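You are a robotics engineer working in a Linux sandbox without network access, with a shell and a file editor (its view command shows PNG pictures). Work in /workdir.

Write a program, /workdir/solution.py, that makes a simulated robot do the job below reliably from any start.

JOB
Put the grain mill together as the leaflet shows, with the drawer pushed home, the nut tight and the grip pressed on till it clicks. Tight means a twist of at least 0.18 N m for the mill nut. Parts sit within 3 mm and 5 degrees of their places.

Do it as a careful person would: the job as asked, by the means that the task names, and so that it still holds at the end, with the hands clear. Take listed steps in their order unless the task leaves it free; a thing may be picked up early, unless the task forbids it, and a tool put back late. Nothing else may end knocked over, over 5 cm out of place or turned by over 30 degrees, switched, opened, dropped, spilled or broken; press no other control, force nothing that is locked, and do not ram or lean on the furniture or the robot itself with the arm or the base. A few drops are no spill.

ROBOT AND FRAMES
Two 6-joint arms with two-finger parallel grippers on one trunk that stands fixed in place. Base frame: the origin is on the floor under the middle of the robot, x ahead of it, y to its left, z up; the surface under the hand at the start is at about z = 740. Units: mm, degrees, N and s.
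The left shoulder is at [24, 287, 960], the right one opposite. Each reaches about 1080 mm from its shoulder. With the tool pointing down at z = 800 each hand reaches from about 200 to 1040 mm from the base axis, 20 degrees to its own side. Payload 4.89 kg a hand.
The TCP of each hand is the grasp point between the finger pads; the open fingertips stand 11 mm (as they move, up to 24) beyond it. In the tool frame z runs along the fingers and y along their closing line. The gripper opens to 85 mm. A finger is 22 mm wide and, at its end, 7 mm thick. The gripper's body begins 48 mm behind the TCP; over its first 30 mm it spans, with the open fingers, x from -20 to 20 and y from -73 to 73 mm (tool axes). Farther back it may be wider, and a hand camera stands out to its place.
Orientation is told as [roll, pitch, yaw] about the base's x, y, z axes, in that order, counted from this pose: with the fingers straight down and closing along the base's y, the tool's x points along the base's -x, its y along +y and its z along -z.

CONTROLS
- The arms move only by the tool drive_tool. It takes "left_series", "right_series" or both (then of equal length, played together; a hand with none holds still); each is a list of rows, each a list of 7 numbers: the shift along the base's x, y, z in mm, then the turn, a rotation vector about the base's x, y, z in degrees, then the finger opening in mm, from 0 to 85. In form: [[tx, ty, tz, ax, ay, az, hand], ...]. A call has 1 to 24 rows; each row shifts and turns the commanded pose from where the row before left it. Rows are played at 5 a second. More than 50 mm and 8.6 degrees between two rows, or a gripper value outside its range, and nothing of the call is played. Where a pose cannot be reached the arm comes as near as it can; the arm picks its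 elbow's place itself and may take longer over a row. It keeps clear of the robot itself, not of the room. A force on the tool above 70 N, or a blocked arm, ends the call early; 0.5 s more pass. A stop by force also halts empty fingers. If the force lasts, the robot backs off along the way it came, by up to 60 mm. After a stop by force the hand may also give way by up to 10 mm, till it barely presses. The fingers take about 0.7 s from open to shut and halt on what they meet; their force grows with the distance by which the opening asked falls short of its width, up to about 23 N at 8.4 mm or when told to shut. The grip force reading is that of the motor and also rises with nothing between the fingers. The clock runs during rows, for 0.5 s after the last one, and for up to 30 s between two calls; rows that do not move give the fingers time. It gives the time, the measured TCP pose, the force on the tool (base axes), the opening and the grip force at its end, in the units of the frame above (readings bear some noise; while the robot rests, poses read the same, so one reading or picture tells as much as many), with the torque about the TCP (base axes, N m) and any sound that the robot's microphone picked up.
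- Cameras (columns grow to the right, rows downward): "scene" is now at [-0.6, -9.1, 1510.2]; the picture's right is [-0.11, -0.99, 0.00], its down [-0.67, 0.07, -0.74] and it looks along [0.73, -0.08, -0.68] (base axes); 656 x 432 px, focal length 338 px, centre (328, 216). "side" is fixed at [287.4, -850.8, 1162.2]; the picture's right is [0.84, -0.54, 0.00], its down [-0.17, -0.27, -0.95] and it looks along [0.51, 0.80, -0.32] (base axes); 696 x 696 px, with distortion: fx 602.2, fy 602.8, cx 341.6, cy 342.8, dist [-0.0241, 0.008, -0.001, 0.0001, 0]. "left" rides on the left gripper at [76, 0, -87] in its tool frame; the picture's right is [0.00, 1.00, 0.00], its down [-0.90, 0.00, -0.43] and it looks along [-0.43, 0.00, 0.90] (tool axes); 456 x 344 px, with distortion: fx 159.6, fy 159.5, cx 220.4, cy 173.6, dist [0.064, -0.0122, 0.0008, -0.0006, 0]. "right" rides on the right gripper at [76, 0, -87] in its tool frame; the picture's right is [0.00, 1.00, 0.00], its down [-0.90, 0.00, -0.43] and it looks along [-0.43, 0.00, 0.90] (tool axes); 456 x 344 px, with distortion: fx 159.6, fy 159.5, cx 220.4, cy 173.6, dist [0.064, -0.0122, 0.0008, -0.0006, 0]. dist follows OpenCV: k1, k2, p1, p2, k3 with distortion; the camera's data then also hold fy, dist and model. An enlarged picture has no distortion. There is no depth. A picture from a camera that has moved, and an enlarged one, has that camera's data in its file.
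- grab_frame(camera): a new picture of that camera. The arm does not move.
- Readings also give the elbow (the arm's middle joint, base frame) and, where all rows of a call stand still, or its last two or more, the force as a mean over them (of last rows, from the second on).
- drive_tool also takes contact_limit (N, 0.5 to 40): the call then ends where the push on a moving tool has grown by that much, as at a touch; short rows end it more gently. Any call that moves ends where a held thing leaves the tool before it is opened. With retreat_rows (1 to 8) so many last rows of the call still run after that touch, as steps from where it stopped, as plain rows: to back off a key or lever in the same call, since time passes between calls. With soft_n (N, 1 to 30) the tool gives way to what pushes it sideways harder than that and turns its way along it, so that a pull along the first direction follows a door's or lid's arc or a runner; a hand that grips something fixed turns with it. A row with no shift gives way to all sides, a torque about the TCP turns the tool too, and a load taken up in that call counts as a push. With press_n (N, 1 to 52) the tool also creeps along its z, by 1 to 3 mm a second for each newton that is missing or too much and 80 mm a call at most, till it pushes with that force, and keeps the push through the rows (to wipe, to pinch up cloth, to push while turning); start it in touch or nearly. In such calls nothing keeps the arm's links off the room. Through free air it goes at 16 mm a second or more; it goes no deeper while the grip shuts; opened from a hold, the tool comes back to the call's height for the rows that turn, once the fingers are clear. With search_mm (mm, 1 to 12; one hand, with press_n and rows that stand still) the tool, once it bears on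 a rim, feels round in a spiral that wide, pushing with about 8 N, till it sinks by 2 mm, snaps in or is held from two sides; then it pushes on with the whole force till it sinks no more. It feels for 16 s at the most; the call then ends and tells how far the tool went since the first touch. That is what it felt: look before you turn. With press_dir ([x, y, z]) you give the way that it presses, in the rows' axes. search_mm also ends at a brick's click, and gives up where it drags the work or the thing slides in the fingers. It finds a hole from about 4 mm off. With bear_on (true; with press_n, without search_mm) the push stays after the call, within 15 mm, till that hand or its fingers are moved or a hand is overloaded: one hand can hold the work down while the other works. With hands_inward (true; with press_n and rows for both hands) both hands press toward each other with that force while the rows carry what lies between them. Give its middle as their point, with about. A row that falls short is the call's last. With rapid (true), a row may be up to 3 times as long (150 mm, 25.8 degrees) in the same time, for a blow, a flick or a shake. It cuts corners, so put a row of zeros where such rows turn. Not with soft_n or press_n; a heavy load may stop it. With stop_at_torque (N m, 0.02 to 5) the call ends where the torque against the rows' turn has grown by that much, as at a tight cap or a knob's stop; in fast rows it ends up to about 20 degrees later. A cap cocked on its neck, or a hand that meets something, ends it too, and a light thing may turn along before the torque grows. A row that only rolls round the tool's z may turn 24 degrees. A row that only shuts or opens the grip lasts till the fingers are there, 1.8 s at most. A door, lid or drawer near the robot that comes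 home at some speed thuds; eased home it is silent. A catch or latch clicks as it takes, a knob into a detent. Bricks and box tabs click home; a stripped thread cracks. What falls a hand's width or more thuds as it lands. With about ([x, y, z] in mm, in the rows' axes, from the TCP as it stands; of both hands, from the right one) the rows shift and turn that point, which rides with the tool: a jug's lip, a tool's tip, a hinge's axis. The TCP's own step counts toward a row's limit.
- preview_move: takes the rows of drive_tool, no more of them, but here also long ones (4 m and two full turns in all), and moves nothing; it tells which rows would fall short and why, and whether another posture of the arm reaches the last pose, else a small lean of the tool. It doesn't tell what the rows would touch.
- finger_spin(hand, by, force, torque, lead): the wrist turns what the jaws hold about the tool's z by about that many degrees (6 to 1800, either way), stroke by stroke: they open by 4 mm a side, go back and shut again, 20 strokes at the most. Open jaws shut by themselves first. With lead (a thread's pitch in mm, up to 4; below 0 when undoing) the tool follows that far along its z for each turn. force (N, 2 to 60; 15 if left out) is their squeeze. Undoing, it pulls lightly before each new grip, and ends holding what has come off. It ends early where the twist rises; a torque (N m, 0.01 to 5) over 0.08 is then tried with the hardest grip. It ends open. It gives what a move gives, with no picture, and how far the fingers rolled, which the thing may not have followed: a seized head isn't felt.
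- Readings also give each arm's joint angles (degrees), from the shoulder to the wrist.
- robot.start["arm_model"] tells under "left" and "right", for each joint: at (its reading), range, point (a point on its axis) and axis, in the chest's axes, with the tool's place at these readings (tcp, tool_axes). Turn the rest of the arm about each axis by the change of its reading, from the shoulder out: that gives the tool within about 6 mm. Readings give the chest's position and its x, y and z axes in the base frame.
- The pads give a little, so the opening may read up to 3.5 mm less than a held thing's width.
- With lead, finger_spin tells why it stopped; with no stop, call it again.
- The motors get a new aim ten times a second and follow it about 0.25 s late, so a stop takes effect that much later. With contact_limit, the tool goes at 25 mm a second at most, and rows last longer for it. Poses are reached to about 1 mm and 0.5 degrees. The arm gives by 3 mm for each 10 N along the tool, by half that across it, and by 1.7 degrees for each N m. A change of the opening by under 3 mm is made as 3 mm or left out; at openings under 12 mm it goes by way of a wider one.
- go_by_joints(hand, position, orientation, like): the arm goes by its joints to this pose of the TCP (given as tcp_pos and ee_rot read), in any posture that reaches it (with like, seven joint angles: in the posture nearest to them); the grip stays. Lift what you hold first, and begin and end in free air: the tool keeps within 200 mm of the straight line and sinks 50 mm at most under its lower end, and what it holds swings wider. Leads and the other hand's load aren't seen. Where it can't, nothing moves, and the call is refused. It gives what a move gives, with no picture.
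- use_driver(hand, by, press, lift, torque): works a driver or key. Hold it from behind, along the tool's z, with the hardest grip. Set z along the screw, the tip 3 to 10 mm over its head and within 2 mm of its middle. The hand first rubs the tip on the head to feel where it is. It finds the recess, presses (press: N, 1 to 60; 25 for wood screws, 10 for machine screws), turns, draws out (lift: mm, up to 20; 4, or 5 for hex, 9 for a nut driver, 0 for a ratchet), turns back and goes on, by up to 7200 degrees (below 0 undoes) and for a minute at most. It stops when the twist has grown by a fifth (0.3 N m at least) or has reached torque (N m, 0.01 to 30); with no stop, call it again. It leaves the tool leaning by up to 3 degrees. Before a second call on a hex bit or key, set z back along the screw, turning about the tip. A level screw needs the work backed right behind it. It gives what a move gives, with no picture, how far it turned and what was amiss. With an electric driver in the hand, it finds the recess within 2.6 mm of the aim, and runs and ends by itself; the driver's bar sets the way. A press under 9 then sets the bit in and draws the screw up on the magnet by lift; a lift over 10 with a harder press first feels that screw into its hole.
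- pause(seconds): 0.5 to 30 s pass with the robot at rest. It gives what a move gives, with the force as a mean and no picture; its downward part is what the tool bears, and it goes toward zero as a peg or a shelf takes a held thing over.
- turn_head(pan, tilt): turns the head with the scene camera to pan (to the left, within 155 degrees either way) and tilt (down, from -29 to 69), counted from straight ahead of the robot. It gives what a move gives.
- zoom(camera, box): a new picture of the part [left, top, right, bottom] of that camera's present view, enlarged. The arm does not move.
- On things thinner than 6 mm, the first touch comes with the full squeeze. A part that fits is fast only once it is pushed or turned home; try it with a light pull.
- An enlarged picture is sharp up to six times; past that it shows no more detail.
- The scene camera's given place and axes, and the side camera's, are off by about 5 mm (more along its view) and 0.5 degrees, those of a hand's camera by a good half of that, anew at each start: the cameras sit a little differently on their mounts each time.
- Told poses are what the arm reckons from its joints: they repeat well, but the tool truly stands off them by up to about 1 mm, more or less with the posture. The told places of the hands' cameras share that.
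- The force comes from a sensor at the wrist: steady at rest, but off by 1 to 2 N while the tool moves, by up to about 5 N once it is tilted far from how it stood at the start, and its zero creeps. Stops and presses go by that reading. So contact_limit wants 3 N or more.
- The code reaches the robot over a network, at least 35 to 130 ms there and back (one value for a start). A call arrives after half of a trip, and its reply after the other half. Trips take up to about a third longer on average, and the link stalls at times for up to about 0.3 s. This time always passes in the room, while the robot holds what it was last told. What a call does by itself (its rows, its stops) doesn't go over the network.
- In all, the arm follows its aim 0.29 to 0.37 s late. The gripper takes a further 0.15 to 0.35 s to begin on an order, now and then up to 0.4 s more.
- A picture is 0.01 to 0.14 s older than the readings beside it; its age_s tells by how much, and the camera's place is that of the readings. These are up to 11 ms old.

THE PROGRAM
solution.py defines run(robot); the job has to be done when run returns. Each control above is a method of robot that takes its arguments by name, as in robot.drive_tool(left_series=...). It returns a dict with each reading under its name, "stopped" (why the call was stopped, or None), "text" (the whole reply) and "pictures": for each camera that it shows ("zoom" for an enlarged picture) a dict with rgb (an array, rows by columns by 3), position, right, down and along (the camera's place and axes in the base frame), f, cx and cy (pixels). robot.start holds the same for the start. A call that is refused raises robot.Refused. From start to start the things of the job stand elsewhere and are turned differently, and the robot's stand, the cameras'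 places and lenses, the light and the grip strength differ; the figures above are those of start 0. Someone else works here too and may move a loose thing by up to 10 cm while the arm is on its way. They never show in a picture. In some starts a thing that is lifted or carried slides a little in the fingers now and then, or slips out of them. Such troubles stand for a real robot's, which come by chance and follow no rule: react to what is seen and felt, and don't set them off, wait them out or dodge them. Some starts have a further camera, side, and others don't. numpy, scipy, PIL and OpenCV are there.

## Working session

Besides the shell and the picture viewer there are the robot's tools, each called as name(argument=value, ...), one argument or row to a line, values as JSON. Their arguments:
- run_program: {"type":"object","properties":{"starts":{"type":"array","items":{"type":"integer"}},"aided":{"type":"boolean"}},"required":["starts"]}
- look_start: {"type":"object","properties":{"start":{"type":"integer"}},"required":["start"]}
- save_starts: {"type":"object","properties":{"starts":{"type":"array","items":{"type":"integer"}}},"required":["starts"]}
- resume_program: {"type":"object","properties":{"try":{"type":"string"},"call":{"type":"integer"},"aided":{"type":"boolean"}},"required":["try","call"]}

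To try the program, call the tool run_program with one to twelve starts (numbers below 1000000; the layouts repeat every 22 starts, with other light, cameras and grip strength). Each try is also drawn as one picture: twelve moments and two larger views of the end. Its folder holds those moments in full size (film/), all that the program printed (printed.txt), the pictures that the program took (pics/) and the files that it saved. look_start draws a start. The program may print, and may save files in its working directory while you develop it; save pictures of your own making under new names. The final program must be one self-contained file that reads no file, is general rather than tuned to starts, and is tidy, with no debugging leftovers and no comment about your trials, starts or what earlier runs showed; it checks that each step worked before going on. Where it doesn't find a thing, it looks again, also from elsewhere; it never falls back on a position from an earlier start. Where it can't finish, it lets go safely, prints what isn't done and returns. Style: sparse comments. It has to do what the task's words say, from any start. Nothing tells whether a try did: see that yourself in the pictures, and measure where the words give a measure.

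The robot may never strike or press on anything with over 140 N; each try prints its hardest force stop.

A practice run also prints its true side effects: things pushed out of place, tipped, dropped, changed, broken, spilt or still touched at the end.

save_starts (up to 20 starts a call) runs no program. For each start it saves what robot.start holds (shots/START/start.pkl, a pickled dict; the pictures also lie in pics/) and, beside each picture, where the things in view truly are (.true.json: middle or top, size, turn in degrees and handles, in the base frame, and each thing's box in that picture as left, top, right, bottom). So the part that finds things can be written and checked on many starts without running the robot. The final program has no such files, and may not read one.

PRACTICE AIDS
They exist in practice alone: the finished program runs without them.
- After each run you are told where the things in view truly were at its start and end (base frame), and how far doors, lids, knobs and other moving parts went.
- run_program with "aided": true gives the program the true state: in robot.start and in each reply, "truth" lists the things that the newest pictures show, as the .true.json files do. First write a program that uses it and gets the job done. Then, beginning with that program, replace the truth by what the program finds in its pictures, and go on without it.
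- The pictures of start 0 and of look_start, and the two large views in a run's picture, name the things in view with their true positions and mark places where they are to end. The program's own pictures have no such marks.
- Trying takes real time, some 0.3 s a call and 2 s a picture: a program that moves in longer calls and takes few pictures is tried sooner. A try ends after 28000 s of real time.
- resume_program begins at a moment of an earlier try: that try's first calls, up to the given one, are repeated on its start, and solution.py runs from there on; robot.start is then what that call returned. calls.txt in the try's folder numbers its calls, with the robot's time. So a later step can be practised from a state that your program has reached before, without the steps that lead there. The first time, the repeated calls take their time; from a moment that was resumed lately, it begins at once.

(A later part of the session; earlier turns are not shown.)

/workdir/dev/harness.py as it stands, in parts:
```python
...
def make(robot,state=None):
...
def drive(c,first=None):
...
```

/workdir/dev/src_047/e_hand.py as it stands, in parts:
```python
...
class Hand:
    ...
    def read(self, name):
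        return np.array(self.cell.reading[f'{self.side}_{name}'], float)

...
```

```bash
cd /workdir; grep STATE runs/051_start120/log.txt; cat > solution.py <<'E'
exec(open('/workdir/dev/harness.py').read())
def run(robot):
    drive(make(robot,'/workdir/runs/051_start120/state_before_crank.pkl'), True)
E
cat src/e_hand.py
```

```text
 160.2 STATE before_drawer 73
 247.4 STATE before_bed_stone 121
 330.5 STATE before_runner 171
 388.0 STATE before_hopper 209
 409.0 STATE setback222 222
 533.3 STATE before_crank 296
 558.5 STATE setback309 309
 621.3 STATE setback355 355
 724.0 STATE setback409 409
 815.0 STATE setback455 455
 914.1 STATE setback507 507
1014.1 STATE setback557 557
1080.2 STATE setback590 590
1188.2 STATE setback647 647
1189.6 STATE fail 652
# ---------------------------------------------------------------- moving and looking

class Setback(Exception):
    """A step did not go as meant; it may be tried again."""


class Hand:
    def __init__(self, cell, side):
        self.cell, self.side = cell, side
        self.arm = Arm(cell.robot.start, side)
        self.opening = min(85.0, float(self.read('grip_width')))
        self.outward = -self.arm.sign
        self.home = shift(420, 540 * self.outward, 1090) @ DOWN
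        self.perch = shift(620, 300 * self.outward, 1090) @ DOWN
        self.holds, self.hold, self.held_width = None, None, 0.0
        self.blocked = []

    def read(self, name):
        return np.array(self.cell.reading[f'{self.side}_{name}'], float)

    @property
    def pose(self):
        T = shift(*self.read('tcp_pos'))
        T[:3, :3] = Rotation.from_euler('xyz', self.read('ee_rot'), degrees=True).as_matrix()
        return T @ DOWN

    @property
    def width(self):
        return float(self.read('grip_width'))

    @property
    def parked(self):
        return distance(self.pose, self.home) < 20

    @property
    def other(self):
        return next(hand for hand in self.cell.hands if hand is not self)

    def rows(self, steps, **options):
        """Plays steps of six numbers; returns why they were cut short, or None."""
        series = [[*map(float, step), float(self.opening)] for step in steps]
        for i in range(0, len(series), 24):
            reply = self.cell.call('drive_tool', **{f'{self.side}_series': series[i:i + 24]}, **options)
            stopped = reply['stopped'] or 'out of reach' * ('out of reach' in reply['text'])
            if self.holds and self.width < (0.5 * self.held_width if 'left the tool' in str(stopped) else 0.5):
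                name, self.holds = self.holds, None
                log('LOST', name, (self.pose @ self.hold)[:3, 3].round(0))  # DEV
                self.cell.lose(name, 'slipped out of the fingers', self.pose @ self.hold)
            if stopped:
                return stopped
        return None

    def follow(self, poses, pace=45.0, **options):
        """Goes through the poses in straight pieces of at most `pace` mm a row."""
        steps, here = [], self.pose
        for T in poses:
            step = np.r_[T[:3, 3] - here[:3, 3], twist_between(here, T)]
            count = int(max(np.linalg.norm(step[:3]) / pace, np.linalg.norm(step[3:]) / min(8.3, pace / 3.5))) + 1
            steps, here = steps + [step / count] * count, T
        return self.rows(steps, **options)

    def slide(self, offset, pace=10.0, **options):
        count = int(np.linalg.norm(offset) / pace) + 1
        return self.rows([np.r_[offset, 0, 0, 0] / count] * count, **options)

    def settle(self, goal):
        """Reaches a nearby pose closely; the joints ignore very small steps, so it comes in by a larger one."""
        aside = self.arm.pose(self.arm.joints(goal) + [0.25, -0.35, -0.2, 0.25, 0.25, 0.25])
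        for _ in range(3):
            stopped = self.follow([aside, aside, goal], 25)
            if stopped:
                raise Setback(stopped)
            if distance(self.pose, goal) < 0.3:
                return

    def feel(self, offset, limit, pace=1.0):
        """Slides until something resists; returns whether it did."""
        stopped = self.slide(offset, pace, contact_limit=limit)
        log('feel', np.round(offset, 1), stopped and stopped[:17], self.pose[:3, 3].round(1), self.read('force'), self.width)  # DEV
        return bool(stopped)

    def sink(self, level, limit=4.0):
        """Goes down to a level, or until it bears twice at one height; returns how far above the level it is."""
        caught = np.inf
        for _ in range(25):
            left = self.pose[2, 3] - level
            quick = left > 16 and caught > left + 4
            if not self.feel(UP * -(left - 10 if quick else min(left, 16)), 8 if quick else limit, 4 if quick else 1):
                if not quick and left <= 16:
                    break
                continue
            left = self.pose[2, 3] - level
            if caught - left < 1:
                break
            caught = left
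            self.slide(UP * 2.5)
        return self.pose[2, 3] - level

    def set_fingers(self, opening):
        self.opening = float(np.clip(opening, 0, 85))
        self.rows([np.zeros(6)])

    def withdraw(self, opening, back=45.0):
        self.set_fingers(opening)
        self.slide(self.pose[:3, 2] * -back, 15)

    def reaches(self, poses, relief, slack=0.0):
        """Which poses the arm can take with its links clear of the table's things and of the robot itself."""
        q, give = self.arm.joints(poses), min(slack, 0)
        balls, other = np.nan_to_num(self.arm.balls(q)), self.other.arm
        wrist = balls[..., 7::2, :]
        apart = least_distance(wrist, other.balls(other.joints(self.other.home))[7::2]) > 2 * BALL + 40
        apart &= least_distance(wrist, other.shoulder[None]) > 275 + 5 * give
        apart &= least_distance(balls[..., 6:8, :], placed(poses, HAND_CORNERS)) > 73 + give
        apart &= (np.hypot(balls[..., 7:, 0], balls[..., 7:, 1]) > 300 + 20 * give).all(-1)
        for blocked in self.blocked:
            apart &= np.abs(q - blocked).max(-1) > 6 + give
        return (self.arm.slack(q) > slack) & (relief.ball_room(balls) > 8) & apart

    def strain(self, poses, relief, openings):
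        """How awkward each pose is, with the fingers at these openings; infinite where it can't be taken."""
        cramped = np.maximum(14 - self.arm.slack(self.arm.joints(poses)), 0) / 7
        cost = np.where(self.reaches(poses, relief, 1), cramped, np.inf)
        able = np.flatnonzero(np.isfinite(cost))
        room = np.full(len(able), 20.0)
        for gripper in map(Gripper.at, openings):
            room = np.minimum(room, relief.room(placed(poses[able], gripper.points[gripper.is_finger]), 0))
            room = np.minimum(room, relief.room(placed(poses[able], gripper.points[~gripper.is_finger]), 0.5))
        cost[able] += np.interp(room, [0, 2, 5, 10, 20], [1e9, 3, 1.2, 0.4, 0])
        return np.where(cost < 1e8, cost, np.inf)

    def sweep(self, start, end, pace):
        """Poses along the straight way in joint space, one row apart."""
        start, end = self.arm.joints(start), self.arm.joints(end)
        T = self.arm.pose(np.linspace(start, end, 25))
        moved = np.linalg.norm(np.diff(T[:, :3, 3], axis=0), axis=1)
        turned = np.array([np.linalg.norm(twist_between(a, b)) for a, b in zip(T, T[1:])])
        effort = np.r_[0, np.cumsum(np.maximum(moved / pace, turned / min(8.3, pace / 3.5)) + 1e-6)] * 1.04
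        share = np.interp(np.linspace(0, effort[-1], int(effort[-1]) + 2), effort, np.linspace(0, 1, 25))
        return self.arm.pose(start + share[1:, None] * (end - start))

    def body(self):
        """Points on the hand and on what it holds, in the tool's frame."""
        points = Gripper.at(self.width).points
        return np.vstack([points, apply(self.hold, SHAPES[self.holds].cloud)]) if self.holds else points

    def route(self, goal, relief, pace):
        """A clear way to the goal: out of the clutter, across, and in again."""
        points = self.body()

        def clear(poses, margin):
            return self.reaches(poses, relief, -3).all() and relief.room(placed(poses, points)).min() >= margin

        def exits(T):
            inward = unit((self.arm.shoulder - T[:3, 3]) * [1, 1, 0])
            least = min(relief.room(apply(T, points)), 5)
            for rise, slant in [(0, 0), *itertools.product((25, 50, 90, 140, 200, 270), (0, 0.4, 1.0, -0.7))]:
                way = np.array([shift(*(UP + slant * inward) * h) @ T for h in np.linspace(0, rise, rise // 20 + 1)])
                if clear(way[-1:], 10) and (rise == 0 or clear(way[1:], least)):
                    yield rise * (1 + abs(slant)), way[-1]

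        pairs = sorted(itertools.product(exits(self.pose), exits(goal)), key=lambda pair: pair[0][0] + pair[1][0])
        for margin, via in itertools.product((20, 10), ([], [self.perch])):
            for (_, first), (_, last) in pairs[:60]:
                stops = [first, *via, last]
                way = np.concatenate([self.sweep(a, b, pace) for a, b in zip(stops, stops[1:])])
                if clear(way, 10) and (len(way) < 4 or clear(way[1:-2], margin)):
                    return [first, first, *way, last, goal]
        raise Setback('no clear way for the arm')

    def low_route(self, goal, relief):
        """A way that keeps a load just above what it passes and well over the table; None if there is none."""
        start, points, least, best = self.pose, self.body(), np.inf, None
        straight = np.array([start, *self.sweep(start, goal, 11)])
        bow = np.outer(np.sin(np.linspace(0, np.pi, len(straight))), np.cross(UP, (goal - start)[:3, 3]))
        for bend in (0, -0.15, 0.15, -0.3, 0.3, -0.5, 0.5):
            way = straight.copy()
            way[:, :3, 3] += bend * bow
            way[1:-1, 2, 3] = min(start[2, 3], goal[2, 3])
            way[:, 2, 3] += np.maximum(relief.rise_needed(placed(way, points)), 0)
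            able = [self.reaches(shift(z=rise) @ way, relief, -3) for rise in range(0, 200, 20)]
            way[:, 2, 3] += 20 * np.argmax(able, 0)
            ramps = 30 * np.maximum(np.abs(np.subtract.outer(range(len(way)), range(len(way)))) - 2, 0)
            way[:, 2, 3] = (grey_closing(way[:, 2, 3], 9) - ramps).max(1)
            overhang = np.maximum(self.cell.front + 110 - (way @ self.hold)[:, 0, 3], 0)
            cost = (way[:, 2, 3] - TABLE + 3 * overhang).sum() * (1 + 2 * bend ** 2)
            if cost < least and self.reaches(way, relief, -3).all():
                least, best = cost, [way[0], *way[:-1:2], way[-1], way[-1], goal]
        return best

    def travel(self, goal):
        """Goes to a goal by a clear way; if the arm doesn't get through, it backs out and shuns that goal."""
        if not self.other.parked and goal is not self.home:
            self.other.travel(self.other.home)
        pace, relief, start = 30.0 if self.holds else 45.0, self.cell.relief(), self.pose
        way = self.holds and self.low_route(goal, relief) or self.route(goal, relief, pace)
        stopped = self.follow(way, pace)
        if stopped or distance(self.pose, goal) > 8:
            log('BLOCKED', stopped, self.arm.joints(self.pose).round(), self.arm.joints(goal).round(), self.read('force'))  # DEV
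            if goal is not self.home:
                self.blocked.append(self.arm.joints(goal))
                passed = np.argmin([np.linalg.norm(T - self.pose) for T in way])
                self.follow([*way[:passed][::-1], start], pace)
            raise Setback('the arm did not get through')

    def park(self):
        """Frees the fingers, rises out of the clutter and goes home."""
        if self.opening < 3:
            self.withdraw(self.width + 14)
        if not self.parked:
            self.slide(UP * max(960 - self.pose[2, 3], 0), 20)
            try:
                self.travel(self.home)
            except Setback:
                self.slide(UP * max(1060 - self.pose[2, 3], 0), 20)
                self.cell.call('go_by_joints', hand=self.side, position=self.home[:3, 3].tolist(),
                               orientation=[0, 0, 0], like=np.insert(self.arm.joints(self.home), 2, 0).tolist())

    def view(self, box):
        reply = self.cell.robot.zoom(camera=self.side, box=[float(b) for b in box])
        return View(reply['pictures']['zoom'], self.side, self.cell.mounts, self.blockers(self.pose))

    def blockers(self, pose):
        load = [(SHAPES[self.holds], pose @ self.hold)] if self.holds else []
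        return [(Gripper.at(self.width).shape, pose)] + load

    def sees(self, pose, points, things, slack=8.0):
        """Which of the points the camera would see from a pose."""
        eye = pose @ CAMERA
        q = apply(inverse(eye), points)
        return (np.abs(q[:, :2]) < q[:, 2:] * [1.1, 0.85]).all(1) & ~hidden(eye, q, things + self.blockers(pose), slack)

    def view_of(self, points, border=12.0):
        """A list with an enlarged picture of the points; empty if they are out of sight."""
        lens = self.cell.robot.start['pictures'][self.side]
        size = np.array(lens['rgb'].shape[1::-1], float)
        q = apply(inverse(self.pose @ CAMERA @ self.cell.mounts[self.side]), points)
        q = q[q[:, 2] > 15]
        if not len(q):
            return []
        xy = q[:, :2] / q[:, 2:]
        r2 = np.minimum((xy ** 2).sum(1, keepdims=True), 3.0)
        k1, k2 = lens.get('dist', (0, 0))[:2]
        uv = [lens['cx'], lens['cy']] + lens['f'] * xy * (1 + k1 * r2 + k2 * r2 ** 2)
        low, high = np.clip(uv.min(0), 0, size), np.clip(uv.max(0), 0, size)
        if (high - low).min() <= 0:
            return []
        half = size * np.clip((((high - low) / 2 + border * lens['f'] / np.median(q[:, 2])) / size).max(), 1 / 12, 0.5)
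        middle = np.clip((low + high) / 2, half, size - half)
        return [self.view([*np.maximum(middle - half, 0), *np.minimum(middle + half, size)])]

    def tiles(self):
        height, width = self.cell.robot.start['pictures'][self.side]['rgb'].shape[:2]
        return [self.view([x * width, y * height, (x + 0.35) * width, (y + 0.35) * height])
                for y in (0.02, 0.32) for x in (0.16, 0.46)]
```

resume_program(
  try="051_start120",
  call=296,
  aided=true,
)

```text
start 120: the program ran to its end; ended at 1175 s after 288 calls; force stops 0; side effects: none; picture: runs/052_start120/film.png
truly, at the start (base frame, mm): mill housing middle [790.0, 22.0, 841.0], turned 95.0 degrees; bed stone middle [747.0, 252.0, 758.0], turned -177.0 degrees; runner stone middle [738.0, 330.0, 790.0], turned -83.0 degrees; hopper middle [895.0, 279.0, 795.0], turned 99.0 degrees; crank middle [955.0, -188.0, 770.0], turned 118.0 degrees; thrust washer middle [855.0, -280.0, 758.0], turned -90.0 degrees; flour drawer middle [803.0, -165.0, 774.0], turned -90.0 degrees; crank grip middle [951.0, -315.0, 761.0], turned -20.0 degrees; mill nut middle [776.0, -268.0, 756.0], turned 12.0 degrees; stone board middle [819.0, 280.0, 744.0], turned -83.0 degrees
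truly, at the end (base frame, mm): mill housing middle [626.0, 25.0, 841.0], turned 116.0 degrees; bed stone middle [626.0, 25.0, 834.0], turned 116.0 degrees; runner stone middle [626.0, 25.0, 886.0], turned -124.0 degrees; hopper middle [626.0, 26.0, 868.0], turned 67.0 degrees; crank middle [620.0, 37.0, 935.0], turned 115.0 degrees; thrust washer middle [626.0, 25.0, 929.0], turned -76.0 degrees; flour drawer middle [641.0, 32.0, 780.0], turned 116.0 degrees; crank grip middle [589.0, 102.0, 948.0], turned -88.0 degrees; mill nut middle [626.0, 25.0, 939.0], turned -41.0 degrees
truly, parts that move: light switch rocker turns from -7 (shut) to 7 (open) degrees: -7 at the start, -7 to -7 on the way, -7 at the end
Setback: the fingers did not close on the crank.
Setback: the crank cannot be reached.
Setback: the crank cannot be reached.
DONE 1175.1
```

```bash
cd /workdir; grep -v "^ *[0-9.]* \(feel\|refit\)" runs/052_start120/log.txt | head -90 | cut -c1-200; ls runs/052_start120 | head -60
```

```text
 534.4 STATE before_crank 297
 534.4 plan crank Way 5.8 right (array([ 0.19, -0.38, -0.9 ]), array([ 2., -0., 26.]), 3.7)
 545.6 study crank 0.78 0.83 moved [-2.4  0.1  0.2] tilt 19.8 ERR[-2.6  0.4  1.5] yaw0.1 t20
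 548.1 study crank 0.75 0.77 moved [-2.2  0.1 -0. ] tilt 19.9 ERR[-2.4  0.4  1.3] yaw0.1 t20
 548.1 plan crank Way 7.6 right (array([ 0.15, -0.33, -0.93]), array([ 2., -0., 26.]), 5.3)
 559.0 closed crank 0.0 27.1 [ 1.3 -0.7  1.1] [-0.6  0.9  1.7]
 562.1 SETBACK the fingers did not close on the crank
 563.2 STATE setback312 312
 588.8 still housing 0.48 ERR[ 0.9 -0.2  2.9] yaw-0.0 t0
 588.8 still board:1 0.71 ERR[0.8 0.5 0.6] yaw-179.9 t0
 588.8 still board:2 0.62 ERR[-1.9 -0.5 -3.8] yaw-179.7 t0
 588.8 still leaflet 0.61 ERR[-1.2  0.8 -1.2] yaw0.3 t0
 588.8 still rests 0.43 
 588.8 still crank 0.09 ERR[ 7.1 11.   8.3] yaw-34.6 t0
 588.8 find crank 0.52 ERR[120.2 -21.7  -8.1] yaw-148.6 t0
 588.8 still nut 0.58 ERR[-1.8 -0.6  0.6] yaw-8.2 t0
 588.8 still grip 0.73 ERR[-0.5  0.2  0.6] yaw129.4 t78
 588.8 still washer 0.58 ERR[-0.8  0.  -0. ] yaw88.7 t0
 588.8 plan crank Way inf None None
 588.8 plan crank Way inf None None
 588.8 plan crank WayAside inf None None
 588.8 plan crank WayAside inf None None
 588.8 plan crank WayAside inf None None
 588.8 plan crank WayAside inf None None
 588.8 SETBACK the crank cannot be reached
 603.0 STATE setback340 340
 627.6 still housing 0.5 ERR[-0.3 -0.6  2.8] yaw0.1 t0
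 627.6 still board:1 0.61 ERR[-0.5  0.2  0.7] yaw-179.8 t0
 627.6 still board:2 0.63 ERR[ 0.2 -0.4 -3.8] yaw-179.8 t0
 627.6 still leaflet 0.6 ERR[-0.4  0.9 -1.1] yaw0.3 t0
 627.6 still rests 0.45 
 627.6 still nut 0.41 ERR[-0.2 -0.5  0.9] yaw-8.1 t0
 627.6 find nut 0.41 ERR[-0.2 -0.5  0.9] yaw-8.1 t0
 627.6 still grip 0.62 ERR[1.  0.8 1. ] yaw129.6 t78
 627.6 still washer 0.56 ERR[ 1.3 -0.7 -0. ] yaw89.6 t0
 627.6 find crank 0.4 ERR[117.3 -30.3   0.8] yaw-156.2 t0
 627.6 rummage crank 0.4 ERR[117.3 -30.3   0.8] yaw-156.2 t0 0
 627.6 rummage crank 0.42 ERR[117.3 -26.5   3.2] yaw-153.8 t0 15
 627.6 plan crank Way inf None None
 627.6 plan crank Way inf None None
 627.6 plan crank WayAside inf None None
 627.6 plan crank WayAside inf None None
 627.6 plan crank WayAside inf None None
 627.6 plan crank WayAside inf None None
 627.6 SETBACK the crank cannot be reached
 659.0 STATE setback368 368
 682.9 still housing 0.48 ERR[ 0.7 -0.5  3. ] yaw-0.0 t0
 682.9 still board:1 0.74 ERR[0.7 0.4 0.8] yaw-179.9 t0
 682.9 still board:2 0.64 ERR[-2.  -0.7 -3.8] yaw-179.7 t0
 682.9 still leaflet 0.6 ERR[-1.   0.5 -1.2] yaw0.2 t0
 682.9 still rests 0.44 
 682.9 still nut 0.57 ERR[-1.8 -0.7  1. ] yaw-8.6 t0
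 682.9 still grip 0.73 ERR[-0.6  0.2  1. ] yaw129.5 t78
 682.9 still washer 0.58 ERR[-0.7  0.   0.1] yaw88.6 t0
 682.9 find crank 0.35 ERR[ 1.1 -1.5 -2.6] yaw-2.1 t0
 682.9 rummage crank 0.35 ERR[ 1.1 -1.5 -2.6] yaw-2.1 t0 3
 682.9 rummage crank 0.34 ERR[-144.9  -17.7  245. ] yaw27.0 t0 71
 682.9 plan crank Way 8.0 right (array([ 0.13, -0.07, -0.99]), array([ 1., -0., 24.]), 3.7)
 717.3 study crank 0.68 0.74 moved [-3.3  2.1 -1.7] tilt 0.0 ERR[-2.2  0.6  1. ] yaw0.9 t0
 719.7 study crank 0.65 0.74 moved [-2.9  1.7 -1.7] tilt 0.0 ERR[-1.9  0.2  1. ] yaw0.9 t0
 719.7 plan crank Way 13.4 right (array([ 0.21, -0.27, -0.94]), array([ 1., -0., 26.]), 3.0)
 722.3 study crank 0.67 0.76 moved [-0.  -0.1  0. ] tilt 0.0 ERR[-1.9  0.1  1. ] yaw0.9 t0
 732.9 closed crank 31.2 33.8 [ 0.2 -0.4  7.5] [-0.1  0.5  0.1]
 734.8 lifted 31.2 [ 1.8 -0.5 -2.2] [ 0.05  0.22 -0.05]
 734.8 load crank 0.63 [ 0.45 -1.31 -0.83] [0.2 0.2 2. ] ERR[-2.4 -0.3  1.3] yaw1.1 t0
 748.9 mill housing 0.62 [-2.6  0.4 -2. ] 0.3 ERR[-1.8 -0.   1. ] yaw0.3 t0
 748.9 hex 0.6 0.7 ERR[-1.1  0.2  0.8] yaw60.5 t0
 748.9 tip 0.56 [ 0.68 -0.49  0.31]
 751.3 load crank 0.69 [-0.84  0.08  0.6 ] [-0.2 -0.2 -0.3] ERR[-2.  -0.2  1.2] yaw0.9 t1
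 764.5 bears crank [0.5 0.2 7.8] [ 1.9 -0.5 -1.7]
 764.5 load crank 0.7 [-0.18  0.25 -0.28] [0.2 0.4 0.2] ERR[-1.7 -0.1  2.1] yaw0.6 t1
 778.6 bears crank [-0.9 -0.7  0.3] [ 1.7 -0.4 -1.3]
 785.8 mill housing 0.74 [-1.2  0.5  0.1] 0.1 ERR[-2.2  0.   1.5] yaw0.4 t0
 785.8 confirm crank 0.76 [-1.1  0.3  0.2] 0.6 -0.2 ERR[-2.2  0.1  1.3] yaw0.4 t0
 787.5 STATE before_washer 441
 787.5 plan washer Way 3.1 right (array([ 0., -0., -1.]), array([ 0.,  0., 20.]), 0.5)
 793.6 study washer 0.81 0.86 moved [ 0.4 -0.9 -0. ] tilt 0.0 ERR[-0.3 -0.9  0.1] yaw88.6 t0
 796.0 study washer 0.79 0.89 moved [ 0.4 -0.7 -0. ] tilt 0.0 ERR[-0.3 -0.6  0.1] yaw88.6 t0
 796.0 plan washer Way 2.9 right (array([-0., -0., -1.]), array([ 0.,  0., 20.]), 0.5)
 807.3 closed washer 25.7 33.7 [ 1.8 -0.4  2.9] [ 0.4 -0.3 -4. ]
 809.2 lifted 25.7 [ 1.4 -0.9  0.7] [0.12 0.18 0.01]
 809.2 load washer 0.83 [ 0.01 -0.38 -0.12] [ 0.  -2.3  0. ] ERR[-0.7 -0.5  0.5] yaw88.8 t0
 819.9 mill housing 0.75 [-0.2 -1.5  1.1] 0.2 ERR[-2.4 -1.5  2.6] yaw0.6 t0
 819.9 tip 0.58 [-0.02  0.38 -0.09]
 822.8 load washer 0.79 [ 0.31  0.17 -0.2 ] [0.4 2.1 0. ] ERR[-0.9 -0.5  0.4] yaw88.7 t2
 833.1 bears washer [0.7 0.1 6.1] [ 1.4 -0.6  1.6]
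 840.6 mill housing 0.73 [0.3 0.3 0.3] -0.2 ERR[-2.2 -0.8  2.8] yaw0.4 t0
 840.6 confirm washer 0.81 [ 0.8 -0.7 -1.1] 0.3 -0.0 ERR[-1.3 -0.3  1.3] yaw89.4 t0
 842.2 STATE before_nut 479
 842.2 plan nut Way 1.2 right (array([ 0., -0., -1.]), array([ 0., -0., 25.]), 0.0)
calls.txt
film
film.png
log.txt
pics
printed.txt
replies.txt
rummage_007.pkl
rummage_010.pkl
snap_001_study_crank.jpg
snap_001_study_crank.pkl
snap_002_study_crank.jpg
snap_002_study_crank.pkl
snap_003_setback.jpg
snap_003_setback.pkl
snap_004_scan.jpg
snap_004_scan.pkl
snap_005_setback.jpg
snap_005_setback.pkl
snap_006_scan.jpg
snap_006_scan.pkl
snap_007_circle_crank.jpg
snap_007_circle_crank.pkl
snap_008_setback.jpg
snap_008_setback.pkl
snap_009_scan.jpg
snap_009_scan.pkl
snap_010_circle_crank.jpg
snap_010_circle_crank.pkl
snap_011_study_crank.jpg
snap_011_study_crank.pkl
snap_012_study_crank.jpg
snap_012_study_crank.pkl
snap_013_study_crank.jpg
snap_013_study_crank.pkl
snap_014_load_crank.jpg
snap_014_load_crank.pkl
snap_015_mill.jpg
snap_015_mill.pkl
snap_016_hex.jpg
snap_016_hex.pkl
snap_017_load_crank.jpg
snap_017_load_crank.pkl
snap_018_load_crank.jpg
snap_018_load_crank.pkl
snap_019_mill.jpg
snap_019_mill.pkl
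snap_020_confirm_crank.jpg
snap_020_confirm_crank.pkl
snap_021_study_washer.jpg
snap_021_study_washer.pkl
snap_022_study_washer.jpg
snap_022_study_washer.pkl
snap_023_load_washer.jpg
snap_023_load_washer.pkl
snap_024_mill.jpg
snap_024_mill.pkl
snap_025_load_washer.jpg
snap_025_load_washer.pkl
snap_026_mill.jpg
```

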